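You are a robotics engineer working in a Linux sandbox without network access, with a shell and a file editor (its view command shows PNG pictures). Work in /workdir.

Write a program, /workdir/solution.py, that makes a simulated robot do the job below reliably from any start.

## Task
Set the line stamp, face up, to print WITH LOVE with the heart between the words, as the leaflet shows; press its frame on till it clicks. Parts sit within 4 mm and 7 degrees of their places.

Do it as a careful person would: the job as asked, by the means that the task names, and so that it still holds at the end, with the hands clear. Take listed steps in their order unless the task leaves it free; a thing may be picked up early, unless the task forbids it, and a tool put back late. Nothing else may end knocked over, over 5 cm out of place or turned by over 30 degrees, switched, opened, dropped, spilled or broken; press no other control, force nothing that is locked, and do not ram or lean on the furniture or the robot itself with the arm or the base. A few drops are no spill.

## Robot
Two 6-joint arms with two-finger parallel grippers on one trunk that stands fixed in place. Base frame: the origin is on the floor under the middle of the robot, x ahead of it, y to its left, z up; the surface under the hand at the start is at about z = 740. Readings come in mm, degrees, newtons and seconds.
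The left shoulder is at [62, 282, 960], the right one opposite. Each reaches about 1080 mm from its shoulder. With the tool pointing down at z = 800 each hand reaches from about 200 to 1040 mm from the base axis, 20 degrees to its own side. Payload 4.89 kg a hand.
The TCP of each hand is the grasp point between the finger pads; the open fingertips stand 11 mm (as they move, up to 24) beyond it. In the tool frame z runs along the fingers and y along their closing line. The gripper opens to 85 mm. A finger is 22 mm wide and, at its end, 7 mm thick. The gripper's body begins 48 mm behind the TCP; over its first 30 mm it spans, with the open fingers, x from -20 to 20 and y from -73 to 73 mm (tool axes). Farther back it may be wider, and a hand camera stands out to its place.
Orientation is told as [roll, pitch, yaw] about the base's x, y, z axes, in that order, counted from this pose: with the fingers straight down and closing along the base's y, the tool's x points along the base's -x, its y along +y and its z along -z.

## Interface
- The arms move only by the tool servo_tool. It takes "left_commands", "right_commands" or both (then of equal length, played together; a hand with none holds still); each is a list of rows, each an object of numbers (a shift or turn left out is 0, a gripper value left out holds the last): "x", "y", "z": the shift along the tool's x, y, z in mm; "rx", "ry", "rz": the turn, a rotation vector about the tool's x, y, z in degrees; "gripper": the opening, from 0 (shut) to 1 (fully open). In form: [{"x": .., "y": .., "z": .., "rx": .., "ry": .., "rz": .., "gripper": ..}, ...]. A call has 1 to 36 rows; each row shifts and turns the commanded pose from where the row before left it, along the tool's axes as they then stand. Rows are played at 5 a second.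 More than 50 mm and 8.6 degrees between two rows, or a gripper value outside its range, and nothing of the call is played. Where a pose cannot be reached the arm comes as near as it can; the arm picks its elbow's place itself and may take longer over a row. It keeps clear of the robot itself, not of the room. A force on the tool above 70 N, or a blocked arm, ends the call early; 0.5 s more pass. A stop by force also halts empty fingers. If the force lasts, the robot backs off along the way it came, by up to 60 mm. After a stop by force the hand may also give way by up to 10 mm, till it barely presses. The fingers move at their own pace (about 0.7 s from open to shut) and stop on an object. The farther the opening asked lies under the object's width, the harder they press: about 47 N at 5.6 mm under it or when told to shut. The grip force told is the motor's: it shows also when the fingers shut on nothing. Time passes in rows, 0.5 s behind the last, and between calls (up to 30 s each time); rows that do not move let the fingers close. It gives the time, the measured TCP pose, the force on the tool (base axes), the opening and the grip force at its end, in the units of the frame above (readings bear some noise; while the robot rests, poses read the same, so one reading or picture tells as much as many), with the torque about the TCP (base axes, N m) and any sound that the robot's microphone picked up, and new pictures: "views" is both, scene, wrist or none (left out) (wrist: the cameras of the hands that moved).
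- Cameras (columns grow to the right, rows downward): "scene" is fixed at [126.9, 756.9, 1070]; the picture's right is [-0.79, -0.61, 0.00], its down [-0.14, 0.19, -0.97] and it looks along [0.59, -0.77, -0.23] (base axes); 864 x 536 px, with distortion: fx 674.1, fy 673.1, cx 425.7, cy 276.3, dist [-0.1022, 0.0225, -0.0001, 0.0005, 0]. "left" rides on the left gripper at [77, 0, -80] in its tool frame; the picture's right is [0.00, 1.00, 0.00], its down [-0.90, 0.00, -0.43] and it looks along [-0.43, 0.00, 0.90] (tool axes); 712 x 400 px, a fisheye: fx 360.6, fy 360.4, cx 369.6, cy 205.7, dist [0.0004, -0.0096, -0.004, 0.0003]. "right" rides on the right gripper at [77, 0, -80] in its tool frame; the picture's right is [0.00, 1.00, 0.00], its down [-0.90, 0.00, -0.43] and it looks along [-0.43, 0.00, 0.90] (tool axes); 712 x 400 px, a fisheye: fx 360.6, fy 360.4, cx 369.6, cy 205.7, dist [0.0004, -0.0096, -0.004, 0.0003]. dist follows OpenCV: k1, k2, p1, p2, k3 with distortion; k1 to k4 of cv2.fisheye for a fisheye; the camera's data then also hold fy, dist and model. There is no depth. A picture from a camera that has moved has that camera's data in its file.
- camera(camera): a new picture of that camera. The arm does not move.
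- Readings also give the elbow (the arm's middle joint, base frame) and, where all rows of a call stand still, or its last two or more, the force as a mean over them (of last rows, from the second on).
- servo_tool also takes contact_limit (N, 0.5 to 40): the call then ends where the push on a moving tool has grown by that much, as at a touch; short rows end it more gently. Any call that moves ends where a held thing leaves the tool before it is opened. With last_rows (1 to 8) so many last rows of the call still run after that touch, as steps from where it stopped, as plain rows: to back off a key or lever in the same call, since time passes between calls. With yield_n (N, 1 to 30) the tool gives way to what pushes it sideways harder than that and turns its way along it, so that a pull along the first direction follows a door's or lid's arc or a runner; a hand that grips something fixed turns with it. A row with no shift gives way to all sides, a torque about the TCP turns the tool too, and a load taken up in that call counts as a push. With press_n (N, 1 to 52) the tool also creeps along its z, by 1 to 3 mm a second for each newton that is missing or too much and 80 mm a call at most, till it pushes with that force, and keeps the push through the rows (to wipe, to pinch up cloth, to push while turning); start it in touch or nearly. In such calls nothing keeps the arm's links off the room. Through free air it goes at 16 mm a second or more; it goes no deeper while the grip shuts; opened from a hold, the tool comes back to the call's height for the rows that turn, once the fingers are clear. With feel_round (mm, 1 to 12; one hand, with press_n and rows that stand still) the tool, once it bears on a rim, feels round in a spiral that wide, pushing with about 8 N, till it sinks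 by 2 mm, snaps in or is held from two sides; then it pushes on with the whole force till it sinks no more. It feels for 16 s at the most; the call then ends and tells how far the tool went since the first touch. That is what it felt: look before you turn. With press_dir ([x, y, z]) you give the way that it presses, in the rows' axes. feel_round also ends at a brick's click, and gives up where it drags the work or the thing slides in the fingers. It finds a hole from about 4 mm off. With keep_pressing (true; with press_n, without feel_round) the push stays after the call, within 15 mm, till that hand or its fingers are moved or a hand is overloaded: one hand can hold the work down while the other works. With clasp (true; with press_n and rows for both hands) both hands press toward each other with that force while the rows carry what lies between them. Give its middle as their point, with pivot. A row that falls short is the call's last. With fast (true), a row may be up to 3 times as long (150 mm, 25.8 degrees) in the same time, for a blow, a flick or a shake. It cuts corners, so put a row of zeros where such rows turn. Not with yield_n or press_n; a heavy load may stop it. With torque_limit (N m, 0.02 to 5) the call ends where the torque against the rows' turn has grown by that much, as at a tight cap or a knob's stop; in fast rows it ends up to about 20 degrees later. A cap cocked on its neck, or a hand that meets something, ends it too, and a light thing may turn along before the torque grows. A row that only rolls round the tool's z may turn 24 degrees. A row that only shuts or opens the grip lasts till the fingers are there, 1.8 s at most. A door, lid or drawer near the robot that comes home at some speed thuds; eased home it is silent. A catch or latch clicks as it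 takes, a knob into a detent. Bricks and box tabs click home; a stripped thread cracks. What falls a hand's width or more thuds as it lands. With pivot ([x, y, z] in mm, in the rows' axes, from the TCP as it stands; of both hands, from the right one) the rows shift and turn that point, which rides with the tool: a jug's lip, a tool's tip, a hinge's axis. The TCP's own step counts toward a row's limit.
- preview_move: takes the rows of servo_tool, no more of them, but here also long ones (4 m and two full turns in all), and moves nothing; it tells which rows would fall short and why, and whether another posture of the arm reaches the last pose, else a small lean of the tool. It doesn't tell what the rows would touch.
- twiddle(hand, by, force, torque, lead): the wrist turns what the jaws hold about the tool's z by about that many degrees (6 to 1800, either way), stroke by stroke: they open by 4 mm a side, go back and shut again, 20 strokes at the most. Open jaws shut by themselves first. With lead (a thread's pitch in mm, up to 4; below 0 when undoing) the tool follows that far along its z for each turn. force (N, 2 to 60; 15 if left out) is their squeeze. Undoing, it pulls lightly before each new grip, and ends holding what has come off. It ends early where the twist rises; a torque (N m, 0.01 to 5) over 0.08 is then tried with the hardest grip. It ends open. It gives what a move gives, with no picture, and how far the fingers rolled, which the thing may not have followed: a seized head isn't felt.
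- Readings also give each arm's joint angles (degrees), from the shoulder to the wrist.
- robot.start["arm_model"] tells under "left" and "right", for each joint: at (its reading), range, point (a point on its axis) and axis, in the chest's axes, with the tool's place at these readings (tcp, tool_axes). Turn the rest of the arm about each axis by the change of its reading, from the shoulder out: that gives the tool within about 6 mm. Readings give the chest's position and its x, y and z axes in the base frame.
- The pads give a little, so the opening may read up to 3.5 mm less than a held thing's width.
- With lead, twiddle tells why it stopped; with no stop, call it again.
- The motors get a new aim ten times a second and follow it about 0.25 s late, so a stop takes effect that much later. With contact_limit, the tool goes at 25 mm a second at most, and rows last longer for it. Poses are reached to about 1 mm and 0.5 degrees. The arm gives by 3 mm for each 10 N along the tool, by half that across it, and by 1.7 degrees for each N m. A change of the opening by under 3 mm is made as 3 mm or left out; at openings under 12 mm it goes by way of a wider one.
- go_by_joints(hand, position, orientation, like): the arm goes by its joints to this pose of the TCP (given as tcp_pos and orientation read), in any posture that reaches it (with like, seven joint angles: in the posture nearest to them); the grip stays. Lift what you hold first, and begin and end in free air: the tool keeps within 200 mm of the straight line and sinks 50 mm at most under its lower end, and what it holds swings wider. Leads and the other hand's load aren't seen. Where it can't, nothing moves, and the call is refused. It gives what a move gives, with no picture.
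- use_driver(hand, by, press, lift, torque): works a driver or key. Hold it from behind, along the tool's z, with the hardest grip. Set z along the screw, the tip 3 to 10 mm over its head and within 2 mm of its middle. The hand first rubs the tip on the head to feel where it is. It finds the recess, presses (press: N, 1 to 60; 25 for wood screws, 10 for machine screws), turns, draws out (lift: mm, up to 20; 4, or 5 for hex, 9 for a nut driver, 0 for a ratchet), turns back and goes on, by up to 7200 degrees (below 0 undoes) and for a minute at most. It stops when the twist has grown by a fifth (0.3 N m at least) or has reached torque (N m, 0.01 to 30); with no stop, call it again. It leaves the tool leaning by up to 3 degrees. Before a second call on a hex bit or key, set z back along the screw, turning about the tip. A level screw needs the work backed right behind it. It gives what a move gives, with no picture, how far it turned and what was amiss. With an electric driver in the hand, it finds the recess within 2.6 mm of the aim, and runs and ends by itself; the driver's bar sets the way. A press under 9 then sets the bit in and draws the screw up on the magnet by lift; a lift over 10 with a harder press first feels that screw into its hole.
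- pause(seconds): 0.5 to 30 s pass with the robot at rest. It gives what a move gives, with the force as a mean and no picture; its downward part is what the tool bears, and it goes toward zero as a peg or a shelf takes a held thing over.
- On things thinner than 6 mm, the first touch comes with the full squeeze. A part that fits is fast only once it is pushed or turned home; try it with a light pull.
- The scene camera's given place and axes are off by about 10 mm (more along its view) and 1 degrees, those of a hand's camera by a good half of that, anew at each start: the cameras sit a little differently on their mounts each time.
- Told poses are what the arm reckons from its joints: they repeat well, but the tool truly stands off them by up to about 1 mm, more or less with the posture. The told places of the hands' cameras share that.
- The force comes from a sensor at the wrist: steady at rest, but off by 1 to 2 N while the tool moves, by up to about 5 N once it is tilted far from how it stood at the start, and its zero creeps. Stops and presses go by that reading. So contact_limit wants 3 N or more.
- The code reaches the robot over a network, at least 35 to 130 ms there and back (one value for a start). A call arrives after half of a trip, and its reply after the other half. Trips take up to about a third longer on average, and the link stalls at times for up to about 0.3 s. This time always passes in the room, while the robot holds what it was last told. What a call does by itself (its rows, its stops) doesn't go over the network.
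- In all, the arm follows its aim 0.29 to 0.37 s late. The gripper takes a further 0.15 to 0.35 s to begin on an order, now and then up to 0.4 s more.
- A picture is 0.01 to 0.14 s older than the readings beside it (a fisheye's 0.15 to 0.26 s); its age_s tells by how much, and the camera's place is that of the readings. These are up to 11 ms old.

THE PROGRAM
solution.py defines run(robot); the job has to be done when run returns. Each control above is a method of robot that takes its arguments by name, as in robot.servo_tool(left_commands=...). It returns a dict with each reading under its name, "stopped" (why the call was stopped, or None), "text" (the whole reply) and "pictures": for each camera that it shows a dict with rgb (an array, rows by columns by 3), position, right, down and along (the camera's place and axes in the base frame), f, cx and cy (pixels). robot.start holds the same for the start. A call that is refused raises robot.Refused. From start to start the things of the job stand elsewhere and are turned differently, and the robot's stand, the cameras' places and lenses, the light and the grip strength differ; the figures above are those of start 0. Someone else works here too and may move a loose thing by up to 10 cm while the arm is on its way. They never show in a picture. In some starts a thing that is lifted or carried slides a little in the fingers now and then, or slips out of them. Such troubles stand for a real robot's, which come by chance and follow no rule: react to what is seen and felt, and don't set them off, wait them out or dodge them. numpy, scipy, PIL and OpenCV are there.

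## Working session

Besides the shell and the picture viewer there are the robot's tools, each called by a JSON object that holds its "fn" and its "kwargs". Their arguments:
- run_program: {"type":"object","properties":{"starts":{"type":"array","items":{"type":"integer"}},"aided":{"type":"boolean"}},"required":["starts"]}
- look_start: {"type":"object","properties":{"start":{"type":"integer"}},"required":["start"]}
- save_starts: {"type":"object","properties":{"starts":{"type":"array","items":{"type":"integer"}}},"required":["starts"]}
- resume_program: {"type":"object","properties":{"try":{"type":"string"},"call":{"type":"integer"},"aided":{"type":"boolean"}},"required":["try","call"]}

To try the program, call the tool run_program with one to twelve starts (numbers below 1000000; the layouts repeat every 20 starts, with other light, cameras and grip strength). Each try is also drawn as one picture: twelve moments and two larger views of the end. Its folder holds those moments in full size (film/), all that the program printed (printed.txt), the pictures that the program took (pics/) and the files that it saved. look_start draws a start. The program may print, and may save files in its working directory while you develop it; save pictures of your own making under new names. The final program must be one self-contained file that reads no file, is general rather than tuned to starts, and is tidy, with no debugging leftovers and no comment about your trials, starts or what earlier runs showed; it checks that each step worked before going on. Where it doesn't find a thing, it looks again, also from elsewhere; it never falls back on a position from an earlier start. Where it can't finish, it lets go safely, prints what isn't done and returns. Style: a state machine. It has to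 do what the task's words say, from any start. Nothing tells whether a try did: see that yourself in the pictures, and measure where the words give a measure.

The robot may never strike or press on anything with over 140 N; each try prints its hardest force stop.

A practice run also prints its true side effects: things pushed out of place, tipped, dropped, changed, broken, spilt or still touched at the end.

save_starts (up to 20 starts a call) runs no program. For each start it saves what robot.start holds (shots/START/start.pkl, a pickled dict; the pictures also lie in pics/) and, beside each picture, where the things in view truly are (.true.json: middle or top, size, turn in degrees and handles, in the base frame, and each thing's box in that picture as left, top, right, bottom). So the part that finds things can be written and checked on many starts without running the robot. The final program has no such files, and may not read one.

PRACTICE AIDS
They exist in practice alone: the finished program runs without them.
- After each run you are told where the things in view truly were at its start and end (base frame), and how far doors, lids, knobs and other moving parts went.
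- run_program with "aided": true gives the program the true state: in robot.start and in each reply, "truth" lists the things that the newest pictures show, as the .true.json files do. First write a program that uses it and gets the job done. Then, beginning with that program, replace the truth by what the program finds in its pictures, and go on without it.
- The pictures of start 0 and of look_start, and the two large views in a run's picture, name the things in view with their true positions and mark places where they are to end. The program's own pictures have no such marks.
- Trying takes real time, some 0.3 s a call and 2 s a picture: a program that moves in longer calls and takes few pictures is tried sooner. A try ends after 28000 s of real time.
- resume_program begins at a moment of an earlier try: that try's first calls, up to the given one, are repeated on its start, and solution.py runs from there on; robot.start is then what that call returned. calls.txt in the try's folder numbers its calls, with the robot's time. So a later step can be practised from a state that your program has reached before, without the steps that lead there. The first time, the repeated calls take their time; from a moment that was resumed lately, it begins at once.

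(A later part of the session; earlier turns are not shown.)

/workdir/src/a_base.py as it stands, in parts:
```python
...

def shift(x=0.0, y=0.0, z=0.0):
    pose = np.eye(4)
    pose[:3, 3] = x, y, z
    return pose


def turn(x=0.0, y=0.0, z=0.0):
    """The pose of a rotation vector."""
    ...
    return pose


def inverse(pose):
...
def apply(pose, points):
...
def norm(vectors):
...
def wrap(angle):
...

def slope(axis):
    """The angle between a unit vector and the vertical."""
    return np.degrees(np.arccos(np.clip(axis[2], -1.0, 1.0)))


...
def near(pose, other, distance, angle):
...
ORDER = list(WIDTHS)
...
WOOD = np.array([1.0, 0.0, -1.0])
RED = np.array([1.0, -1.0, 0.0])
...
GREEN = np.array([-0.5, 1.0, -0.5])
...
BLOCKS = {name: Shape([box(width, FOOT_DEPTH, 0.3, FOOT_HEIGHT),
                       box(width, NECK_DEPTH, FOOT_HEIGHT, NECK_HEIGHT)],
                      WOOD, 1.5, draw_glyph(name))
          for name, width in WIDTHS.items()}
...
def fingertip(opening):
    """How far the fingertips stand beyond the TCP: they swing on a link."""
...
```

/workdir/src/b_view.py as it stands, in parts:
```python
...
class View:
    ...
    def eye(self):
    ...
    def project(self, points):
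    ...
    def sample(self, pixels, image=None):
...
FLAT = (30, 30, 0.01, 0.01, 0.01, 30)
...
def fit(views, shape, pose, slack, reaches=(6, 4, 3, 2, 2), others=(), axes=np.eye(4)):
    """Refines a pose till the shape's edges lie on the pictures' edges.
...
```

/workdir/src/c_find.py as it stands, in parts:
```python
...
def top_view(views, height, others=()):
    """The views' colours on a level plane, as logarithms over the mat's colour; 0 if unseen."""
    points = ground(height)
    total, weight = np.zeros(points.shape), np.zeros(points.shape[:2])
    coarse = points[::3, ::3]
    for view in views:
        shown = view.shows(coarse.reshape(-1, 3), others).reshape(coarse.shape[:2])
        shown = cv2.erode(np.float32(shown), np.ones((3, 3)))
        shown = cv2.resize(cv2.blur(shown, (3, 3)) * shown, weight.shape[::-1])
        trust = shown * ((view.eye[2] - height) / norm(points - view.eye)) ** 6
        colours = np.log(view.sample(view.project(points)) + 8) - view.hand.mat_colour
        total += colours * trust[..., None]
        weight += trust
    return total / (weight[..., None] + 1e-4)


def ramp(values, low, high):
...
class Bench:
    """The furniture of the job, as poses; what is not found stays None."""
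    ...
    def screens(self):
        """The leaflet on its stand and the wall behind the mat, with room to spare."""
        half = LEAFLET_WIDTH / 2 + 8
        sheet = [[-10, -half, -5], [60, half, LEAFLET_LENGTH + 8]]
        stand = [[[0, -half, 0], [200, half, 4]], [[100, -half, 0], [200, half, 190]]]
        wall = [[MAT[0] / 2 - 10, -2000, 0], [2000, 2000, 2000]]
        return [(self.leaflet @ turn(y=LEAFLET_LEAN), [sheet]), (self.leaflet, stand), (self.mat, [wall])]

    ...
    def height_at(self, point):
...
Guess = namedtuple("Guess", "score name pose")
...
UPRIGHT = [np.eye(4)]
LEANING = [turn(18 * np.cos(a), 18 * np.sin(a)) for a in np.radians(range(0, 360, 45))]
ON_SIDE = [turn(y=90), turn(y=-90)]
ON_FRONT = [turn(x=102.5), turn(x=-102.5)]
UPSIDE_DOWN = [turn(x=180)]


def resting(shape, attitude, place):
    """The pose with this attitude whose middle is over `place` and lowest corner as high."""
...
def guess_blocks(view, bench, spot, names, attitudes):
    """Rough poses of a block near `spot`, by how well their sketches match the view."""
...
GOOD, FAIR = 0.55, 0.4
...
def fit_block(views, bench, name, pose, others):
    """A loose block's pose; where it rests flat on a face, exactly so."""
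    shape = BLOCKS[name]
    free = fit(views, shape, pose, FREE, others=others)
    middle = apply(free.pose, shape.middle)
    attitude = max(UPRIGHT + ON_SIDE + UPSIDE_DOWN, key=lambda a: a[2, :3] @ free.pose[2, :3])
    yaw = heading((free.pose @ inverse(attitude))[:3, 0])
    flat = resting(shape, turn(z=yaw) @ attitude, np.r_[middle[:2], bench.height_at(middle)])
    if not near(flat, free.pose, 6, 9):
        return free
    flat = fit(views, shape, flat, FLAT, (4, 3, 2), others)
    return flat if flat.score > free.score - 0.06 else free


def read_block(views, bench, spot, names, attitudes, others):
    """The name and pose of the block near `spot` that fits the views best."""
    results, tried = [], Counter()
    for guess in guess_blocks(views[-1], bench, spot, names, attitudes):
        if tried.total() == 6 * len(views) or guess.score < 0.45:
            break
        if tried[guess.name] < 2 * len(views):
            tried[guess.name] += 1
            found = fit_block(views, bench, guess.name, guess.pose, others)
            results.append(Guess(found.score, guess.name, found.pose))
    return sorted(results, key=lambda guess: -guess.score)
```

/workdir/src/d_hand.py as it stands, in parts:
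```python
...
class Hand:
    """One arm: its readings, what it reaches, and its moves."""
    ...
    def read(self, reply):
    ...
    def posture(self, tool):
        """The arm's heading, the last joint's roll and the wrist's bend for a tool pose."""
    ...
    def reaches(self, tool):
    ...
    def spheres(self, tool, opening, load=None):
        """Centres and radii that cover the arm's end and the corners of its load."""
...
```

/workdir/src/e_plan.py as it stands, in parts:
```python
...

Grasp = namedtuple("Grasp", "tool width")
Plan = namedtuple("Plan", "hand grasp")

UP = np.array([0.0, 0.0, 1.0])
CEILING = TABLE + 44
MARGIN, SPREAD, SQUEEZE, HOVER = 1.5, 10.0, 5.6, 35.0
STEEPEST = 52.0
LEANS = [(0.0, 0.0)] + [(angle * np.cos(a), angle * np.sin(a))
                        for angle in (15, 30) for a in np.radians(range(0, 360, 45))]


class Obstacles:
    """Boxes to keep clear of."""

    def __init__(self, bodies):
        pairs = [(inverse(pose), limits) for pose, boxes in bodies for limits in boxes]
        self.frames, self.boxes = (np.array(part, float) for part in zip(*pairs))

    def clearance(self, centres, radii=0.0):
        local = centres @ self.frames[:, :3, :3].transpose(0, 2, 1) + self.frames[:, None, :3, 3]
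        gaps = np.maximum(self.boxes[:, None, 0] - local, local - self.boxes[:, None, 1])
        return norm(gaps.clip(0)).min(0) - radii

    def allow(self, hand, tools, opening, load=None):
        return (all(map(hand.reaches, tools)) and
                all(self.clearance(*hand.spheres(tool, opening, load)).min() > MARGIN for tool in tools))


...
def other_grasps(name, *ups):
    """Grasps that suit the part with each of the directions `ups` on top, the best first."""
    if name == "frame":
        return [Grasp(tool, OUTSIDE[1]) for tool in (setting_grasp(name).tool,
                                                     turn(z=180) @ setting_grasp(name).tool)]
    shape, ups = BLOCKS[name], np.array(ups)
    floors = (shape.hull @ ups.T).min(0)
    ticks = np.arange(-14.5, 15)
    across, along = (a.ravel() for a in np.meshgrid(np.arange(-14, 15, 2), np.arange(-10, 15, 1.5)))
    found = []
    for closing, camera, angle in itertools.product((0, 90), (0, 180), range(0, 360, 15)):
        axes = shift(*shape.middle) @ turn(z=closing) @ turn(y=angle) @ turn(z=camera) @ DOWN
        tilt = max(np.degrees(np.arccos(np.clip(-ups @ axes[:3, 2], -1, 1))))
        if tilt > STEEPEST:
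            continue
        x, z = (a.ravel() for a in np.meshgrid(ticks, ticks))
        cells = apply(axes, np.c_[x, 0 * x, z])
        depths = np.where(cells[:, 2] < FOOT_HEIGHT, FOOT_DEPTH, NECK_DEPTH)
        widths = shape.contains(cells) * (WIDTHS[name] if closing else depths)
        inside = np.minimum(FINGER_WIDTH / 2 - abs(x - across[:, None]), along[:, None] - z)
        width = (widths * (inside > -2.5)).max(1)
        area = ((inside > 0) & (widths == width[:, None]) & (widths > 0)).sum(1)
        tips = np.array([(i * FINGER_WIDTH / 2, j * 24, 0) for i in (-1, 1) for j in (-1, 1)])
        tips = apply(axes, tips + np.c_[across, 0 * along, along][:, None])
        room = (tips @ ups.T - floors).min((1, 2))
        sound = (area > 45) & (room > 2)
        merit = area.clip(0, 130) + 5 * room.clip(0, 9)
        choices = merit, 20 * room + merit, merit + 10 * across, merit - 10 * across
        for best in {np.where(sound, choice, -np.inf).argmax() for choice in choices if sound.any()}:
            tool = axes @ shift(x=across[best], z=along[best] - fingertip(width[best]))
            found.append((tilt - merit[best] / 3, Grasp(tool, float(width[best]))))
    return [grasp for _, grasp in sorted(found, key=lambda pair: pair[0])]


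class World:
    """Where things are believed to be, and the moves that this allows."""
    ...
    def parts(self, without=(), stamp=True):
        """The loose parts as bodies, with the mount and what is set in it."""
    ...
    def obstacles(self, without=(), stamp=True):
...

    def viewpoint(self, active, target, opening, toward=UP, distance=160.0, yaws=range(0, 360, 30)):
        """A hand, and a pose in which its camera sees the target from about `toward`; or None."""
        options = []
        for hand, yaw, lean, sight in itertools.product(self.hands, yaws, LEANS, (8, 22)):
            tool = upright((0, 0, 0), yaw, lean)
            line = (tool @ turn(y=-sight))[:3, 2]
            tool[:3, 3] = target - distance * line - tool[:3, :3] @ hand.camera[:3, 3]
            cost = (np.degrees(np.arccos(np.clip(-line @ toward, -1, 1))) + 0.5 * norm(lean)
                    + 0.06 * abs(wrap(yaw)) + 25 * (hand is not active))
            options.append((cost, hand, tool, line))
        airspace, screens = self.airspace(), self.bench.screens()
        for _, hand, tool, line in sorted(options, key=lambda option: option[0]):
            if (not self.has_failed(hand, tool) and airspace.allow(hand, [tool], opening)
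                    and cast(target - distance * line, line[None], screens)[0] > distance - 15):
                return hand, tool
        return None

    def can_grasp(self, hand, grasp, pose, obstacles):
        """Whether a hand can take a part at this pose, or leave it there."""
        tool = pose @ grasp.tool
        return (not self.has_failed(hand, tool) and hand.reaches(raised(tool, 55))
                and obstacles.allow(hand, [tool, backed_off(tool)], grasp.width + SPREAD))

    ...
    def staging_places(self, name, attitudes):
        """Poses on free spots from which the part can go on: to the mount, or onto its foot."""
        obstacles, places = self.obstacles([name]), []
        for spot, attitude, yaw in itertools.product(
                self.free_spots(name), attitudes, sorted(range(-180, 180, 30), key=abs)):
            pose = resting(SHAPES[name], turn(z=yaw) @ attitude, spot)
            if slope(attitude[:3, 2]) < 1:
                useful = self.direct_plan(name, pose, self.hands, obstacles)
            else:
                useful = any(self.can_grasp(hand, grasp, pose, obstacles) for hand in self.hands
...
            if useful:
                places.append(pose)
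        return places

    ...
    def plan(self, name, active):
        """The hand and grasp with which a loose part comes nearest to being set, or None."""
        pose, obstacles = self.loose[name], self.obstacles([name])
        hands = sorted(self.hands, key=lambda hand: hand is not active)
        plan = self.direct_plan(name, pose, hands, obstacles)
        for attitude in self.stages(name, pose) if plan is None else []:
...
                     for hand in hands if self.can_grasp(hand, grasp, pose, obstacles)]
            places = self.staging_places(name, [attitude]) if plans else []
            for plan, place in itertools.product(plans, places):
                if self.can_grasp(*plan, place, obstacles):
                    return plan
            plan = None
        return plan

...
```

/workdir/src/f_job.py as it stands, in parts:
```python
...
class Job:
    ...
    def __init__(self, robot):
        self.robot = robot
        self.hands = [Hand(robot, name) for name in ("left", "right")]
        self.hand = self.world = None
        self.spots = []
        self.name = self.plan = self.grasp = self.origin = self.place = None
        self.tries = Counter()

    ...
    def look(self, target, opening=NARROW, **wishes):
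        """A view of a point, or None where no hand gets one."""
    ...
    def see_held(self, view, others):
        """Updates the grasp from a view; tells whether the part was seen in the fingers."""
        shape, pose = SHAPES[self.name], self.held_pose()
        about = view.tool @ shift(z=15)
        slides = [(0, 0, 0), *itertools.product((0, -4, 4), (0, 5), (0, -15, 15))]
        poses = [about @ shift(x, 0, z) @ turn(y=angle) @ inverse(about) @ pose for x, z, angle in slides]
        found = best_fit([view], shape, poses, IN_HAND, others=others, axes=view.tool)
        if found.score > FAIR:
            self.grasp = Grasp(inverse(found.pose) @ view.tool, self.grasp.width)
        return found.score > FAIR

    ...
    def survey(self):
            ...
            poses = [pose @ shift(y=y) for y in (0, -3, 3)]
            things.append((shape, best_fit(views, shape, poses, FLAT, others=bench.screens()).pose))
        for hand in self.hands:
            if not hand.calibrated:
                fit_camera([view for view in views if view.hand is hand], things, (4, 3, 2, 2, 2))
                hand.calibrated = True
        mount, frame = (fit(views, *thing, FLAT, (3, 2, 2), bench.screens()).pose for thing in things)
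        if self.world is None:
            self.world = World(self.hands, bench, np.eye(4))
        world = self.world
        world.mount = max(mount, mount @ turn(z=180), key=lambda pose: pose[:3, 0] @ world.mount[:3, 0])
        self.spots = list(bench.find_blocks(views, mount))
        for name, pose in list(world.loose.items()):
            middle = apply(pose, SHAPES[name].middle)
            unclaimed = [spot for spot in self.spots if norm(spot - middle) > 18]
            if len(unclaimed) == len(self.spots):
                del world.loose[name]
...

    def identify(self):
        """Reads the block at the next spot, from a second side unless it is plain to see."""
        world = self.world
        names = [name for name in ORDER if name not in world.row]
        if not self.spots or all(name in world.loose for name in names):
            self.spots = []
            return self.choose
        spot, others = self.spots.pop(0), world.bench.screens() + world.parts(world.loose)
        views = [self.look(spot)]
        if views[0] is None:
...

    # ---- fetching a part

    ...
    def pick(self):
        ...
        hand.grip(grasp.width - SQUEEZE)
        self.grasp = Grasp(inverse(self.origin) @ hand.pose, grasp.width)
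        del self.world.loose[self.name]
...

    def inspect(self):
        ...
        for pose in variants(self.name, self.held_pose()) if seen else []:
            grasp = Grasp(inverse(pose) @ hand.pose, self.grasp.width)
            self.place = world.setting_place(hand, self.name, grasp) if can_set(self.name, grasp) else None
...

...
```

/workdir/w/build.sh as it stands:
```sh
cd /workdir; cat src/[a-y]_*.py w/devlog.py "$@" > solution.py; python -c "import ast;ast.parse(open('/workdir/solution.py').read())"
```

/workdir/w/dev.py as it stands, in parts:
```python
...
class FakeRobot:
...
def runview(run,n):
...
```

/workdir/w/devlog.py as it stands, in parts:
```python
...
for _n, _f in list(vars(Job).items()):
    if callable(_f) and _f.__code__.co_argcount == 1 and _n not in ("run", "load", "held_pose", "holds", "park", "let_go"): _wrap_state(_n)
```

View /workdir/w/a.png

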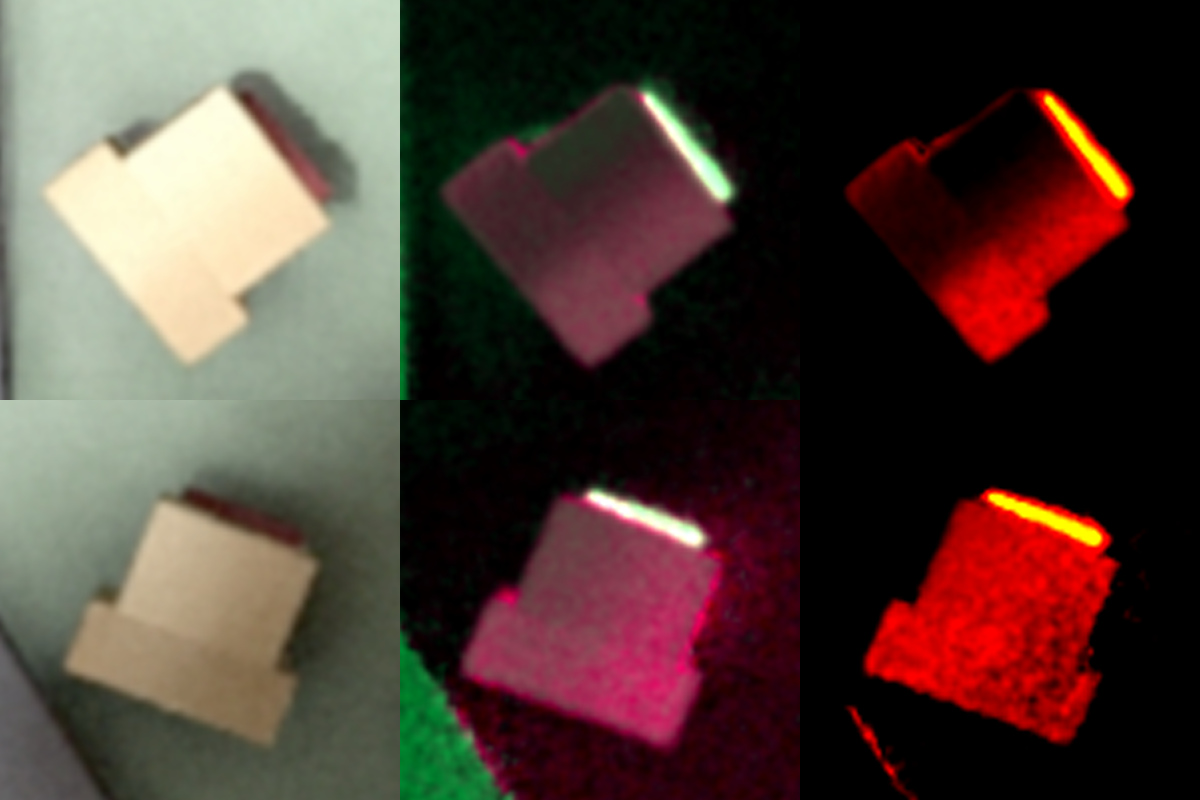

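```bash
cd /workdir; python - <<'EOF'
s=open('/workdir/src/c_find.py').read()
s=s.replace('''    colours = np.log(view.sample(view.project(points)) + 8) - view.hand.mat_colour
    wood = ramp(colours @ WOOD, 0.15, 0.4) * ramp(colours @ GREEN, 0.0, -0.1)
    seen = np.dstack([wood, ramp(colours @ RED, 0.5, 0.8)])
''','''    patch = view.sample(view.project(points))
    colours = np.log(patch + 8) - view.hand.mat_colour
    wood = ramp(colours @ WOOD, 0.1, 0.3) * ramp(colours @ GREEN, 0.0, -0.08)
    glaring = ramp(patch[..., 0], 230, 245)
    seen = np.dstack([np.maximum(wood, glaring), ramp(colours @ RED, 0.5, 0.8)])
''')
old=s[s.index("    flat = resting(shape, turn(z=yaw)"):s.index("def read_block(")]
new='''    heights = {bench.height_at(middle + step) for step in 6 * np.r_[np.eye(3), -np.eye(3)]}
    poses = [resting(shape, turn(z=yaw) @ attitude, np.r_[middle[:2], height]) for height in heights]
    flats = [fit(views, shape, pose, FLAT, others=others) for pose in poses if near(pose, free.pose, 6, 8)]
    flat = max(flats, key=lambda found: found.score, default=free)
    return flat if flat.score > free.score - 0.15 else free


'''
s=s.replace(old,new)
s=s.replace('''    """The name and pose of the block near `spot` that fits the views best."""
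    results, tried = [], Counter()
    for guess in guess_blocks(views[-1], bench, spot, names, attitudes):
        if tried.total() == 6 * len(views) or guess.score < 0.45:
            break
        if tried[guess.name] < 2 * len(views):
            tried[guess.name] += 1
            found = fit_block(views, bench, guess.name, guess.pose, others)
            results.append(Guess(found.score, guess.name, found.pose))
''','''    """Names and poses that fit the block near `spot`, the best first."""
    results = []
    for view in views:
        tried = []
        for guess in guess_blocks(view, bench, spot, names, attitudes):
            if len(tried) == 6 or guess.score < 0.45:
                break
            if not any(guess.name == other.name and near(guess.pose, other.pose, 20, 16) for other in tried):
                tried.append(guess)
                found = fit_block(views, bench, guess.name, guess.pose, others)
                results.append(Guess(found.score, guess.name, found.pose))
''')
s=s.replace("UPSIDE_DOWN = [turn(x=180)]\n","UPSIDE_DOWN = [turn(x=180)]\nANY_WAY = UPRIGHT + LEANING + ON_SIDE + ON_FRONT + UPSIDE_DOWN\n")
open('/workdir/src/c_find.py','w').write(s)
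s=open('/workdir/src/f_job.py').read()
old=s[s.index("    def identify(self):"):s.index("    # ---- fetching a part")]
new='''    def missing(self):
        return [name for name in ORDER if name not in self.world.row and name not in self.world.loose]

    def identify(self):
        """Reads the block at the next spot, if it plainly stands there."""
        world = self.world
        if not self.missing() or len(self.doubts) > len(self.missing()) + 1 or not self.spots:
            return self.puzzle
        spot = self.spots.pop(0)
        view = self.look(spot)
        if view is None:
            return self.identify
        names = [name for name in ORDER if name not in world.row]
        found = read_block([view], world.bench, spot, names, UPRIGHT, world.parts(world.loose))
        if found and found[0].score > GOOD and slope(found[0].pose[:3, 2]) < 1:
            world.loose[found[0].name] = found[0].pose
        else:
            self.doubts.append((spot, view))
        return self.identify

    def puzzle(self):
        """Makes out a block that leans or lies, from two sides, as one of those still missing."""
        world, names = self.world, self.missing()
        if not names:
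            self.spots, self.doubts = [], []
        if not self.doubts:
            return self.identify if self.spots else self.choose
        (spot, view), others = self.doubts.pop(0), world.parts(world.loose)
        found = read_block([view], world.bench, spot, names, ANY_WAY, others)
        if not found or found[0].score < 0.3:
            return self.puzzle
        _, name, pose = found[0]
        spot = apply(pose, BLOCKS[name].middle)
        second = self.look(spot, toward=UP + pose[:3, 2], unlike=view.eye)
        if second is not None:
            found = read_block([view, second], world.bench, spot, names, ANY_WAY, others)
        if found and found[0].score > FAIR:
            world.loose[found[0].name] = found[0].pose
        return self.puzzle

'''
s=s.replace(old,new).replace("        self.spots = []\n        self.name","        self.spots, self.doubts = [], []\n        self.name")
s=s.replace("len(self.doubts) > len(self.missing()) + 1 or not self.spots","len(self.doubts) >= len(self.missing()) or not self.spots")
open('/workdir/src/f_job.py','w').write(s)
s=open('/workdir/src/e_plan.py').read()
s=s.replace('''toward=UP, distance=160.0, yaws=range(0, 360, 30)):
        """A hand, and a pose in which its camera sees the target from about `toward`; or None."""
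''','''toward=UP, unlike=None, distance=160.0, yaws=range(0, 360, 30)):
        """A hand, and a pose in which its camera sees the target; or None.

        It looks from about the direction `toward`, and well aside from the point `unlike`.
        """
''')
s=s.replace('''            cost = (np.degrees(np.arccos(np.clip(-line @ toward, -1, 1))) + 0.5 * norm(lean)
                    + 0.06 * abs(wrap(yaw)) + 25 * (hand is not active))
            options.append((cost, hand, tool, line))
''','''            cost = between(-line, toward) + 0.5 * norm(lean) + 0.06 * abs(wrap(yaw)) + 25 * (hand is not active)
            if unlike is None or between(-line, unlike - target) > 25:
                options.append((cost, hand, tool, line))
''')
s=s.replace("tilt = max(np.degrees(np.arccos(np.clip(-ups @ axes[:3, 2], -1, 1))))","tilt = max(between(-axes[:3, 2], up) for up in ups)")
s=s.replace("UP = np.array([0.0, 0.0, 1.0])\n","")
open('/workdir/src/e_plan.py','w').write(s)
s=open('/workdir/src/a_base.py').read()
s=s.replace('''def slope(axis):
    """The angle between a unit vector and the vertical."""
    return np.degrees(np.arccos(np.clip(axis[2], -1.0, 1.0)))
''','''def between(a, b):
    """The angle between two vectors."""
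    return np.degrees(np.arccos(np.clip(a @ b / (norm(a) * norm(b) + 1e-12), -1.0, 1.0)))


def slope(axis):
    return between(axis, UP)
''').replace("poses\n\n\ndef shift","poses\n\nUP = np.array([0.0, 0.0, 1.0])\n\n\ndef shift")
open('/workdir/src/a_base.py','w').write(s)
s=open('w/devlog.py').read()
s=s.replace('"park", "let_go")','"park", "let_go", "missing")')
open('w/devlog.py','w').write(s)
EOF
cat > w/t18.py <<'EOF'
exec(open('/workdir/w/dev.py').read())
vs=[runview(10,n) for n in (19,20)]; w=vs[1].world; spot=np.array([778,165,750.])
for V in (vs[:1],vs):
    r=read_block(V,w.bench,spot,['V'],ANY_WAY,[]); print([(g.name,round(g.score,2),round(slope(g.pose[:3,2]))) for g in r])
P=r[0].pose; print(P)
R=FakeRobot(3); w.hands=[Hand(R,'left'),Hand(R,'right')]; w.loose={'V':P}; n='V'; ob=w.obstacles([n])
print(w.plan('V',w.hands[0]))
for att in ON_SIDE:
  for g in other_grasps(n,tuple(P[2,:3]),tuple(att[2,:3]))[:24]:
    t=P@g.tool; h=w.hands[0]; c,r=h.spheres(t,g.width+10); cl=ob.clearance(c,r); k=cl.argmin()
    if cl.min()>-1: print('  ',round(slope(-t[:3,2])),g.width,g.tool[:3,3],[int(x.reaches(t)) for x in w.hands],np.round(h.posture(t)[1]),cl.min().round(1),apply(inverse(t),c[k]),c[k])
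EOF
python w/t18.py
```

```text
[('V', np.float64(0.73), 90), ('V', np.float64(0.72), 90), ('V', np.float64(0.59), 97), ('V', np.float64(0.58), 97), ('V', np.float64(0.33), 149), ('V', np.float64(0.33), 149)]
[('V', np.float64(0.7), 90), ('V', np.float64(0.7), 90), ('V', np.float64(0.7), 90), ('V', np.float64(0.7), 90), ('V', np.float64(0.32), 100), ('V', np.float64(0.32), 99), ('V', np.float64(0.31), 99), ('V', np.float64(0.31), 99), ('V', np.float64(0.3), 180), ('V', np.float64(0.3), 180), ('V', np.float64(0.29), 170), ('V', np.float64(0.28), 170)]
[[  0.    -0.61   0.79 768.43]
 [ -0.     0.79   0.61 157.2 ]
 [ -1.    -0.    -0.   748.5 ]
 [  0.     0.     0.     1.  ]]
None
   0 25.0 [-18.66   0.    -2.75] [1, 1] 48.0 0.0 [-5.5  24.5  22.89] [755.59 178.25 744.27]
   0 25.0 [-18.66   0.    -2.75] [1, 0] -132.0 0.0 [11.   24.5  22.89] [789.96 142.89 744.27]
   0 25.0 [-26.16   0.    -0.75] [1, 1] 48.0 0.5 [-11.   -30.5   16.89] [795.22 139.37 757.77]
   15 25.0 [-19.48  -0.     6.03] [1, 0] -130.0 0.0 [ 0.   24.5  22.89] [792.89 145.16 745.86]
   15 25.0 [-19.48   0.     6.03] [1, 1] 50.0 0.0 [11.   24.5  22.89] [754.47 177.38 743.02]
   15 19.0 [-27.69   0.    18.33] [1, 1] 50.0 0.0 [  5.5  -27.5   17.41] [799.12 146.2  757.95]
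   15 19.0 [-27.69  -0.    18.33] [1, 0] -130.0 0.0 [-11.    27.5   17.41] [794.93 142.94 756.52]
   15 25.0 [-20.2    0.    -8.66] [1, 0] -129.0 0.0 [-11.   -17.5   22.89] [747.15 162.85 743.74]
   15 25.0 [-20.2    0.    -8.66] [1, 1] 51.0 0.0 [ 5.5  17.5  22.89] [751.35 166.1  745.16]
```

```bash
cd /workdir; python - <<'EOF'
s=open('/workdir/src/e_plan.py').read()
old=s[s.index("        sound = (area > 45)"):s.index("    return [grasp for _, grasp in sorted(found")]
new='''        cost = tilt - area.clip(0, 130) / 3 - 2 * room.clip(0, 9)
        for k, spread in itertools.product(np.flatnonzero((area > 45) & (room > 2)), (SPREAD, 7)):
            tool = axes @ shift(x=across[k], z=along[k] - fingertip(width[k]))
            found.append((cost[k] - 8 * spread, Grasp(tool, float(width[k]), spread)))
'''
s=s.replace(old,new)
s=s.replace("np.meshgrid(np.arange(-14, 15, 2), np.arange(-10, 15, 1.5))","np.meshgrid(np.arange(-15, 16, 2.5), np.arange(-10, 15, 2))")
s=s.replace('''Grasp = namedtuple("Grasp", "tool width")
Plan = namedtuple("Plan", "hand grasp")

''','').replace('''STEEPEST = 52.0
''','''STEEPEST = 52.0
''').replace('''class Obstacles:''','''# The tool's pose in the part's frame, the width held, and how much wider the fingers open.
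Grasp = namedtuple("Grasp", "tool width spread", defaults=[SPREAD])
Plan = namedtuple("Plan", "hand grasp")


class Obstacles:''').replace("45))]\n\n\n# The tool","45))]\n\n# The tool")
s=s.replace("grasp.width + SPREAD","grasp.width + grasp.spread")
s=s.replace('''            plans = [Plan(hand, grasp) for grasp in other_grasps(name, tuple(pose[2, :3]), tuple(attitude[2, :3]))
                     for hand in hands if self.can_grasp(hand, grasp, pose, obstacles)]
''','''            grasps = other_grasps(name, tuple(pose[2, :3]), tuple(attitude[2, :3]))
            plans = (Plan(hand, grasp) for grasp in grasps for hand in hands)
            plans = list(itertools.islice((p for p in plans if self.can_grasp(*p, pose, obstacles)), 40))
''')
s=s.replace("for grasp in other_grasps(name, tuple(attitude[2, :3]), tuple(UP)))","for grasp in other_grasps(name, tuple(attitude[2, :3]), tuple(UP))[:8])")
open('/workdir/src/e_plan.py','w').write(s)
s=open('/workdir/src/c_find.py').read()
s=s.replace("sheet = [[-10, -half, -5]","sheet = [[-6, -half, -3]")
open('/workdir/src/c_find.py','w').write(s)
s=open('/workdir/src/f_job.py').read()
s=s.replace("grasp.width + SPREAD","grasp.width + grasp.spread").replace("self.grasp.width + grasp.spread","self.grasp.width + self.grasp.spread")
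s=s.replace("self.grasp = Grasp(inverse(found.pose) @ view.tool, self.grasp.width)","self.grasp = self.grasp._replace(tool=inverse(found.pose) @ view.tool)")
s=s.replace("self.grasp = Grasp(inverse(self.origin) @ hand.pose, grasp.width)","self.grasp = grasp._replace(tool=inverse(self.origin) @ hand.pose)")
s=s.replace("grasp = Grasp(inverse(pose) @ hand.pose, self.grasp.width)","grasp = self.grasp._replace(tool=inverse(pose) @ hand.pose)")
s=s.replace("self.world = World(self.hands, bench, np.eye(4))","self.world = World(self.hands, Bench(views), np.eye(4))")
open('/workdir/src/f_job.py','w').write(s)
EOF
python w/t18.py | grep -v "^   " | tail -6; python w/t15.py 3 7 8 9 10 13 14 16; sh w/build.sh
```

```text
[('V', np.float64(0.7), 90), ('V', np.float64(0.7), 90), ('V', np.float64(0.7), 90), ('V', np.float64(0.7), 90), ('V', np.float64(0.32), 100), ('V', np.float64(0.32), 99), ('V', np.float64(0.31), 99), ('V', np.float64(0.31), 99), ('V', np.float64(0.3), 180), ('V', np.float64(0.3), 180), ('V', np.float64(0.29), 170), ('V', np.float64(0.28), 170)]
[[  0.    -0.61   0.79 768.43]
 [ -0.     0.79   0.61 157.2 ]
 [ -1.    -0.    -0.   748.5 ]
 [  0.     0.     0.     1.  ]]
Plan(hand=<__main__.Hand object at 0x7f516f2b01a0>, grasp=Grasp(tool=array([[  0.  ,   0.  ,   1.  , -23.66],
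3 W:l I:l T:l H:l heart:l L:l O:l V:l[0/0 w25]l[45/45 w19]l E:l frame:r 1s
7 W:l[0/0 w19]r I:r T:l[0/0 w19]r H:r heart:r L:l[0/0 w19]r O:r V:l[0/0 w19]r E:l[0/0 w19]r frame:r 3s
8 W:l I:l T:l H:l heart:l[15/15 w19]l L:l O:l V:l E:l frame:r 1s
9 W:l I:l T:l H:l heart:l L:l O:l[15/15 w19]l V:l E:l frame:r 1s
10 W:l I:l[15/15 w12]l T:l H:l[0/0 w19]r[45/45 w19]r heart:r L:r O:r V:r E:r frame:r 2s
13 W:r I:l[0/0 w19]r T:l[0/0 w19]r H:r heart:r L:r O:r V:l E:l frame:r 1s
14 W:l I:l[0/0 w19]r[45/45 w19]r T:l[0/0 w19]l H:l heart:r L:r O:r V:r E:r frame:r 1s
16 W:l I:l T:l[0/0 w16]l H:l[0/0 w19]r[45/45 w19]r heart:r L:l O:l V:l[30/30 w17]l E:l frame:r 2s
```

{"fn": "run_program", "kwargs": {"starts": [0], "aided": true}}

```text
start 0: the program crashed; ended at 259 s after 179 calls; force stops 0; side effects: type i is still touched; picture: runs/011_start0/film.png
truly, at the start (base frame, mm): stamp mount middle [749.0, -56.0, 752.0], turned 11.0 degrees; letter w type block middle [747.0, 285.0, 758.0], turned 79.0 degrees; letter i type block middle [558.0, 240.0, 752.0], turned 7.0 degrees; letter t type block middle [617.0, 116.0, 756.0], turned -137.0 degrees; letter h type block middle [773.0, 138.0, 758.0], turned 65.0 degrees; heart type block middle [565.0, -92.0, 752.0], turned -94.0 degrees; letter l type block middle [716.0, 192.0, 758.0], turned -110.0 degrees; letter o type block middle [674.0, 388.0, 752.0], turned -3.0 degrees; letter v type block middle [635.0, 70.0, 752.0], turned -103.0 degrees; letter e type block middle [682.0, 277.0, 758.0], turned -117.0 degrees; stamp frame middle [713.0, -288.0, 757.0], turned -93.0 degrees; type board middle [711.0, 242.0, 743.0], turned -86.0 degrees; frame rest middle [713.0, -288.0, 746.0], turned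 -93.0 degrees
truly, at the end (base frame, mm): stamp mount middle [751.0, -56.0, 752.0], turned 11.0 degrees; letter w type block middle [816.0, -43.0, 767.0], turned 11.0 degrees; letter i type block middle [793.0, -46.0, 804.0], turned 11.0 degrees; letter t type block middle [617.0, 116.0, 756.0], turned -137.0 degrees; letter h type block middle [773.0, 138.0, 758.0], turned 65.0 degrees; heart type block middle [565.0, -92.0, 752.0], turned -94.0 degrees; letter l type block middle [716.0, 192.0, 758.0], turned -110.0 degrees; letter o type block middle [674.0, 388.0, 752.0], turned -3.0 degrees; letter v type block middle [635.0, 70.0, 752.0], turned -103.0 degrees; letter e type block middle [682.0, 277.0, 758.0], turned -117.0 degrees; stamp frame middle [713.0, -288.0, 757.0], turned -93.0 degrees; line stamp leaflet middle [958.0, -42.0, 873.0], turned -91.0 degrees; frame rest middle [713.0, -288.0, 746.0], turned -93.0 degrees; type board middle [711.0, 242.0, 743.0], turned -86.0 degrees; front panel middle [633.0, -758.0, 779.0], turned 90.0 degrees; end wall middle [725.0, -727.0, 783.0], turned -90.0 degrees
Traceback (most recent call last):
  File "solution.py", line 1500, in run
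    Job(robot).run()
    ~~~~~~~~~~~~~~^^
  File "solution.py", line 1170, in run
    state = state()
  File "solution.py", line 1550, in wrapped
    return inner(self)
  File "solution.py", line 1444, in carry
    raise GiveUp("mount not seen")
<run_path>.GiveUp: mount not seen
```

```bash
cd /workdir; f=runs/011_start0/log.txt; wc -l $f; grep -n "^CHOOSE" $f | tr '\n' ' '; awk '/^CHOOSE/{n++} n>=1&&n<=2' $f | cut -c1-190
```

```text
233 runs/011_start0/log.txt
70:CHOOSE None t=92 cpu=21 94:CHOOSE W t=112 cpu=23 123:CHOOSE W t=152 cpu=29 157:CHOOSE W t=188 cpu=31 192:CHOOSE W t=219 cpu=33 217:CHOOSE I t=244 cpu=35 CHOOSE None t=92 cpu=21
APPROACH W t=92 cpu=21
   mv l 6 [745.7 284.2 816.7] err [-0.   -0.19 -0.09  0.   -0.2   0.07] op 28.8 sq 0 F [-0.2 -0.1  0.1]   
   view 19 left
   fit W 0.80/196 [747.3 285.5 745.7  79.4   0. ] moved [ 0.05 -1.57  0.    0.    0.   -0.32]
PICK W t=96 cpu=22
   mv l 1 [747.5 284.1 809.2] err [-0.18 -0.42 -0.59 -0.3   0.1   0.15] op 28.8 sq 0 F [-1.  -0.4  0.6]   
   mv l 7 [746.8 283.6 781.4] err [0.44 0.17 0.21 0.4  0.1  0.15] op 28.8 sq 0 F [-0.6 -0.4  0.2] 7.0  
   mv l 0 [746.9 283.6 781.4] err  op 18.8 sq 35 F [-0.2 -0.3  0.7]   
   mv l 4 [747.2 283.4 823.8] err [ 0.14 -0.33 -0.4   0.    0.   -0.  ] op 18.8 sq 35 F [-0.3 -0.9 -0.1]   
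INSPECT W t=103 cpu=22
   view 20 left
   fit W 0.59/88 [747.6 284.7 788.6  79.4   0.2] moved [-0.6  -0.05  0.71  0.13  0.13  0.  ]
CARRY W t=104 cpu=22
   mv l 9 [777.7 127.2 822.1] err [ -0.7  175.52  -1.7   -0.42  -0.18 -36.  ] op 13.2 sq 0 F [-0.3  0.3  0.2]  stopped in row 5 (left hand): the held thing left the tool; the commanded pose 
RECOVER W t=106 cpu=22
   mv l 0 [777.7 126.7 822.2] err  op 29.2 sq 0 F [ 0.   0.2 -0.2]   
   mv l 3 [777.3 126.9 857.6] err [ 0.13  0.24 -0.4  -0.1   0.    0.  ] op 29.2 sq 0 F [-0.8 -0.1 -0.3]   
IDENTIFY W t=109 cpu=22
   mv l 6 [833.7 128.1 829.2] err [-0.9   0.02  0.49 -0.1   0.1   0.2 ] op 29.2 sq 0 F [-0.7  0.2 -0.2]   
   view 21 left
   read [('H', 0.77, 0), ('H', 0.76, 0), ('V', 0.46, 0), ('heart', 0.45, 0), ('O', 0.45, 0)] [ 772.9  137.5  745.7 -115.4    0. ]
IDENTIFY W t=112 cpu=23
PUZZLE W t=112 cpu=23
CHOOSE W t=112 cpu=23
SURVEY W t=112 cpu=23
   mv l 13 [ 493.4  399.  1059.6] err [ 1.53 -1.    0.62  0.21 -0.2  -0.1 ] op 85.2 sq 0 F [ 0.1 -0.5 -0.8]   
   view 22 left
   mv l 6 [ 715.7  400.3 1059.8] err [-0.72  0.3   0.1  -0.09  0.   -0.1 ] op 85.2 sq 0 F [-0.4  0.  -0.2]   
   view 23 left
   mv l 6 [ 714.3  179.7 1060.3] err [ 0.73 -0.3  -0.2   0.01  0.3  -0.1 ] op 85.2 sq 0 F [ 0.3  0.7 -0.6]   
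   view 24 left
   mv l 6 [ 494.7  141.3 1060.2] err [ 0.32  1.3  -0.16  0.06  0.    0.3 ] op 85.2 sq 0 F [ 0.5  0.6 -0.4]   
   view 25 left
   mv l 12 [ 429.4  600.3 1020. ] err [ 0.6  0.3 -0.   0.  -0.3  0.2] op 85.2 sq 0 F [-0.5 -0.2  0.1]   
   mv r 6 [ 494.7 -399.3 1059. ] err [ 0.16  0.7   1.03  0.13 -0.   -0.2 ] op 85.2 sq 0 F [ 0.  -0.5 -0.3]   
   view 26 right
   mv r 6 [ 714.9 -400.8 1060.6] err [ 0.18 -0.8  -0.58 -0.03  0.1   0.2 ] op 85.2 sq 0 F [-0.5 -0.4  0.2]   
   view 27 right
   mv r 6 [ 714.8 -180.4 1059.2] err [ 0.09 -0.4   0.82  0.33  0.1  -0.2 ] op 85.2 sq 0 F [ 0.  -0.9  0.1]   
   view 28 right
   mv r 6 [ 495.  -139.9 1059.1] err [-0.13  0.1   0.89 -0.23 -0.2   0.2 ] op 85.2 sq 0 F [-0.5 -0.7 -0.4]   
   view 29 right
   fit mount 0.59/3924 [748.6 -57.2 740.   10.8   0. ] moved [ 1.17  0.04  0.02  0.    0.   -1.17]
   fit frame 0.74/2469 [ 712.7 -288.1  753.    86.7    0. ] moved [-0.56 -0.25  0.   -0.   -0.   -0.25]
   fit mount 0.60/3924 [748.6 -57.2 740.   10.8   0. ] moved [-0.02  0.    0.02  0.    0.    0.  ]
   fit frame 0.74/2469 [ 712.7 -288.1  753.    86.7    0. ] moved [ 0.  0.  0. -0. -0. -0.]
IDENTIFY W t=142 cpu=28
   mv r 13 [759.7 154.  822.7] err [ 0.27 -0.07 -0.23 -0.2  -0.3  -0.1 ] op 28.8 sq 0 F [ 0.1 -0.5 -0.4]   
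   view 30 right
   read [('W', 0.78, 0), ('heart', 0.48, 0), ('W', 0.45, 0), ('heart', 0.4, 2), ('W', 0.29, 0)] [761.2 212.1 745.7  62.3   0. ]
IDENTIFY W t=152 cpu=29
PUZZLE W t=152 cpu=29
```

```bash
cd /workdir; f=runs/011_start0/log.txt; sed -n '123,233p' $f | awk '/^SURVEY/{s=1} /^IDENTIFY/{s=0} !s' | cut -c1-170 | sed 's/stopped in row/STOP row/'
```

```text
CHOOSE W t=152 cpu=29
APPROACH W t=152 cpu=29
   mv r 22 [ 429.7 -600.5 1018.6] err [ 0.3 -0.5  1.4 -0.1  0.2  0.2] op 28.8 sq 0 F [ 0.3 -0.2 -0.5]   
   mv l 14 [761.4 210.5 815.6] err [-0.19 -0.86  1.01 -0.4   0.   -0.09] op 29.6 sq 0 F [-0.7  0.8 -0.1]   
   view 31 left
   fit W 0.82/196 [762.7 211.7 745.7  62.2   0. ] moved [ 0.35 -1.49  0.   -0.   -0.   -0.14]
PICK W t=163 cpu=29
   mv l 1 [762.9 210.7 808.8] err [-0.72 -0.62 -0.19  0.2   0.2  -0.23] op 29.6 sq 0 F [-0.1  0.   0.4]   
   mv l 7 [761.3 210.6 780.4] err [ 0.12  0.75  1.21 -0.2  -0.3   0.17] op 29.6 sq 0 F [-1.1 -0.4  1. ] 7.0  
   mv l 0 [761.3 210.4 780.4] err  op 18.8 sq 35 F [-0.6 -0.3  0.9]   
   mv l 4 [761.5 210.6 822.6] err [-0.27 -0.08 -0.2  -0.   -0.    0.  ] op 18.8 sq 35 F [ 0.2 -0.5 -0.4]   
INSPECT W t=169 cpu=29
   view 32 left
   fit W 0.54/83 [762.3 211.9 789.1  62.    0.2] moved [-0.22  0.63  0.73  0.04  0.18 -0.15]
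CARRY W t=170 cpu=30
   mv l 7 [809.5 -45.6 821.4] err [-0.06 -0.08 -0.4   0.26 -0.13 -0.08] op 18.8 sq 35 F [-0.7  0.   0.6]   
   view 33 left
   fit W 0.43/103 [807.9 -46.5 789.8  11.2   3.7] moved [-3.41 -0.62  2.31 -0.14  3.79  0.2 ]
   fit mount 0.65/309 [748.5 -56.8 740.   10.9   0. ] moved [ 0.01  0.4  -0.   -0.    0.    0.04]
INSPECT W t=174 cpu=30
   view 34 left
   fit W 0.41/105 [807.7 -46.6 790.2  11.3   3.6] moved [-0.22 -0.08  0.35 -0.06 -0.04  0.06]
PUT_DOWN W t=175 cpu=31
   mv l 8 [546.3  13.4 807.3] err [ 0.21  1.11 -0.25 -0.12  0.23  0.31] op 18.8 sq 35 F [-1.1  0.2  0.3]   
   mv l 8 [546.6  11.8 775.7] err [-0.06 -0.5   0.36  0.24 -0.07 -0.29] op 18.8 sq 35 F [-0.2 -0.1  0.1] 5.0  
   mv l 9 [546.8  12.  774.9] err [-0.86 -0.25 -7.8   0.24 -0.07 -0.29] op 18.8 sq 35 F [ 0.1 -0.3  1. ] 4 STOP row 5 (left hand): the force on the tool changed by 
   mv l 0 [546.8  12.  774.9] err  op 28.8 sq 0 F [-0.1 -0.3  0.8]   
   mv l 3 [543.8  12.1 810.4] err [ 0.33  0.16 -0.62  0.1  -0.1  -0.  ] op 28.8 sq 0 F [-1.  -0.3  0. ]   
IDENTIFY W t=185 cpu=31
   mv l 3 [601.3  10.  828.5] err [-0.14 -1.04  1.19 -0.5  -0.1   0.1 ] op 28.8 sq 0 F [-1.2  0.7  0.2]   
   view 35 left
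   read [('W', 0.71, 0), ('heart', 0.46, 5), ('heart', 0.41, 0), ('H', 0.33, 10), ('H', 0.32, 10)] [550.2  11.7 739.7  -0.2   0. ]
IDENTIFY W t=188 cpu=31
PUZZLE W t=188 cpu=31
CHOOSE W t=188 cpu=31
APPROACH W t=188 cpu=31
   mv l 2 [548.6  11.8 810.9] err [ 0.09  0.07 -0.29 -0.2   0.2  -0.08] op 28.8 sq 0 F [ 0.2 -0.5 -0.2]   
   view 36 left
   fit W 0.72/196 [550.4  11.7 739.7  -0.1   0. ] moved [ 0.19 -0.04  0.    0.   -0.    0.09]
PICK W t=190 cpu=31
   mv l 1 [549.3  11.6 802.5] err [-0.41 -0.09  0.11  0.2   0.    0.01] op 28.8 sq 0 F [-0.8 -0.7  0.6]   
   mv l 7 [548.3  11.7 776. ] err [ 0.59  0.01 -0.39  0.2   0.    0.01] op 28.8 sq 0 F [-0.1  0.1 -0.4] 7.0  
   mv l 0 [548.1  11.7 776.2] err  op 18.8 sq 34 F [-0.5 -0.1  0. ]   
   mv l 5 [548.3  12.  824.1] err [-0.2  0.3  0.1  0.   0.   0. ] op 18.8 sq 35 F [-0.7  0.4 -0.2]   
INSPECT W t=197 cpu=31
   view 37 left
   fit W 0.43/87 [551.8  11.7 786.4  -0.1   0.8] moved [ 1.06 -0.21 -1.12 -0.05  0.75 -0.03]
CARRY W t=198 cpu=32
   mv l 8 [806.3 -46.  825.5] err [ 1.   -0.45 -0.91  0.06 -0.05  0.3 ] op 18.8 sq 35 F [-0.5 -0.7 -0.2]   
   view 38 left
   fit W 0.45/96 [809.5 -45.7 788.6  10.6   0.2] moved [-0.64 -0.18  1.16 -0.03 -0.19  0.05]
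   fit mount 0.66/325 [748.5 -56.8 740.   10.8   0. ] moved [ 0.    0.02 -0.    0.    0.   -0.04]
INSERT W t=202 cpu=32
   mv l 2 [808.5 -45.4 819.9] err [-0.5  -0.42 -0.44  0.08 -0.14 -0.29] op 18.8 sq 34 F [-1.7 -0.3  0.5] 5.0  
   mv l 6 [808.4 -45.3 803.8] err [-0.42 -0.3  -0.34  0.09 -0.14  0.21] op 18.8 sq 35 F [-0.2  0.2  0.5] 5.0  
   view 39 left
   fit W 0.43/96 [808.4 -45.9 769.7  10.7   3. ] moved [-3.25 -0.19  2.36  0.09  3.11  0.04]
   fit mount 0.67/277 [748.6 -56.9 740.   10.9   0. ] moved [ 0.01 -0.15 -0.   -0.    0.    0.04]
   mv l 2 [808.4 -44.9 799.7] err [ 0.9  -0.05 -0.21 -0.19  0.27  0.22] op 18.8 sq 34 F [-1.2  0.1 -0.1] 5.0  
   mv l 9 [809.1 -44.  791.4] err [ 0.03  0.7  -0.36 -0.02 -0.43 -0.28] op 18.8 sq 35 F [-1.4  0.2  4. ] 5.0  
   mv l 5 [811.9 -43.7 791.6] err [ 1.21 -0.25 -0.63  0.11  0.17  0.22] op 18.8 sq 34 F [-0.1  0.5  1.4] 5.0 STOP row 5 (left hand): the force on the tool changed b
   mv l 5 [811.7 -43.7 791.6] err [-0.11  0.01 -5.    0.   -0.    0.  ] op 18.8 sq 35 F [-0.4 -0.2  0.9] 4 STOP row 3 (left hand): the force on the tool changed by 
   mv l 0 [811.7 -43.7 791.6] err  op 28.8 sq 0 F [-0.4  0.1  0.3]   
   mv l 3 [809.6 -44.2 826.4] err [ 0.03 -0.29  0.13  0.   -0.    0.  ] op 28.8 sq 0 F [-0.5 -0.1  0.2]   
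CHECK_BLOCK W t=217 cpu=33
   mv l 1 [789.7 -47.3 824.9] err [ 0.18  0.61  0.27  0.   -0.1   0.  ] op 28.8 sq 0 F [-0.4 -0.8  0.4]   
   view 40 left
   fit mount 0.64/375 [751.3 -55.8 740.   10.9   0. ] moved [ 2.86  0.58 -0.    0.   -0.    0.03]
   fit W 0.46/194 [814.2 -44.5 756.8   9.7   2.2] moved [-2.7  -0.74  1.77 -2.04  0.78 -1.18]
CHOOSE W t=219 cpu=33
APPROACH I t=219 cpu=33
   mv l 10 [549.9 237.9 811.8] err [ 1.52 -0.96 -1.19 -0.2   0.   -0.4 ] op 28.8 sq 0 F [-0.6 -0.7 -0.1]   
   view 41 left
   fit I 0.62/146 [558.3 239.5 739.7   7.3   0. ] moved [ 0.5  -0.31  0.   -0.   -0.    0.75]
PICK I t=223 cpu=34
   mv l 1 [551.9 239.  802.6] err [-0.1   0.3   0.01  0.2  -0.2   0.35] op 28.8 sq 0 F [-0.6 -0.3  0.4]   
   mv l 7 [552.2 239.1 775.6] err [-0.41  0.36  0.01 -0.3   0.1  -0.15] op 28.8 sq 0 F [-0.7  0.1  0.7] 7.0  
   mv l 0 [552.2 239.2 775.6] err  op 19.2 sq 35 F [-0.7  0.   0.6]   
   mv l 5 [551.9 239.2 823.7] err [ 0.3   0.04 -0.1   0.3   0.3   0.  ] op 19.2 sq 35 F [-1.   0.  -0.9]   
INSPECT I t=230 cpu=34
   view 42 left
   fit I 0.55/34 [557.9 239.7 786.8   7.3  10.5] moved [-0.1   0.26 -0.8  -0.02 10.24  0.03]
PUT_DOWN I t=231 cpu=34
   mv l 8 [531.2   8.9 810.4] err [ 0.32 -0.17  0.3  -0.07 -0.36  0.22] op 19.2 sq 35 F [-0.5 -0.4  1.3]   
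   mv l 8 [531.8   9.2 779.5] err [-0.29  0.13  0.31  0.13  0.14 -0.37] op 19.2 sq 35 F [-1.8 -0.5  2. ] 5.0  
   mv l 9 [531.5   9.2 775.1] err [-0.81  0.15 -4.27  0.11  0.14  0.12] op 19.2 sq 35 F [-0.4 -0.6  1.3] 4 STOP row 9 (left hand): the force on the tool changed by 
   mv l 0 [531.5   9.2 775.1] err  op 28.8 sq 0 F [-1.3 -0.5  1.3]   
   mv l 3 [525.4   9.  809. ] err [ 0.12 -0.08  0.56  0.1  -0.    0.  ] op 28.8 sq 0 F [-1.   0.3  0.1]   
IDENTIFY I t=242 cpu=34
   mv l 3 [597.5   8.7 830.6] err [ 0.51 -0.04 -0.91 -0.3   0.2   0.1 ] op 28.8 sq 0 F [-0.8 -0.3  0.3]   
   view 43 left
   read [('I', 0.79, 0), ('I', 0.78, 0), ('L', 0.53, 0), ('L', 0.5, 16), ('T', 0.49, 0)] [543.2   8.9 739.7  -0.8   0. ]
IDENTIFY I t=244 cpu=35
PUZZLE I t=244 cpu=35
CHOOSE I t=244 cpu=35
APPROACH I t=244 cpu=35
   mv l 2 [537.    9.  809.5] err [-0.28 -0.01  1.11  0.1  -0.3  -0.2 ] op 28.8 sq 0 F [0.9 0.7 0.3]   
   view 44 left
   fit I 0.65/146 [543.6   9.1 739.7   0.1   0. ] moved [ 0.41  0.17  0.    0.   -0.    0.86]
PICK I t=247 cpu=35
   mv l 1 [537.4   8.8 803.3] err [-0.27 -0.28 -0.69  0.1  -0.2   0.17] op 28.8 sq 0 F [-0.2  0.1  1.1]   
   mv l 7 [537.6   8.8 775.5] err [-0.47 -0.28  0.11 -0.3   0.2   0.17] op 28.8 sq 0 F [-1.5  0.2  0.7] 7.0  
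   mv l 0 [537.6   8.8 775.6] err  op 18.8 sq 36 F [-1.4 -0.2  0.9]   
   mv l 5 [537.1   9.5 823.5] err [ 0.5   0.7   0.11 -0.   -0.1  -0.  ] op 18.8 sq 36 F [-0.5 -0.2 -0.1]   
INSPECT I t=254 cpu=35
   view 45 left
   fit I 0.58/40 [546.4   9.7 782.4   0.2   3.2] moved [ 3.34 -0.16 -4.96 -0.14  3.23  0.14]
CARRY I t=255 cpu=35
   mv l 8 [785.6 -48.2 826.8] err [-0.17  1.2   0.51 -0.05  0.12  0.01] op 18.8 sq 36 F [-0.9 -0.6  0.5]   
   view 46 left
   fit I 0.32/33 [793.9 -46.4 787.7  10.9   5.6] moved [-2.84  0.02  0.94  0.07  5.51 -0.01]
```

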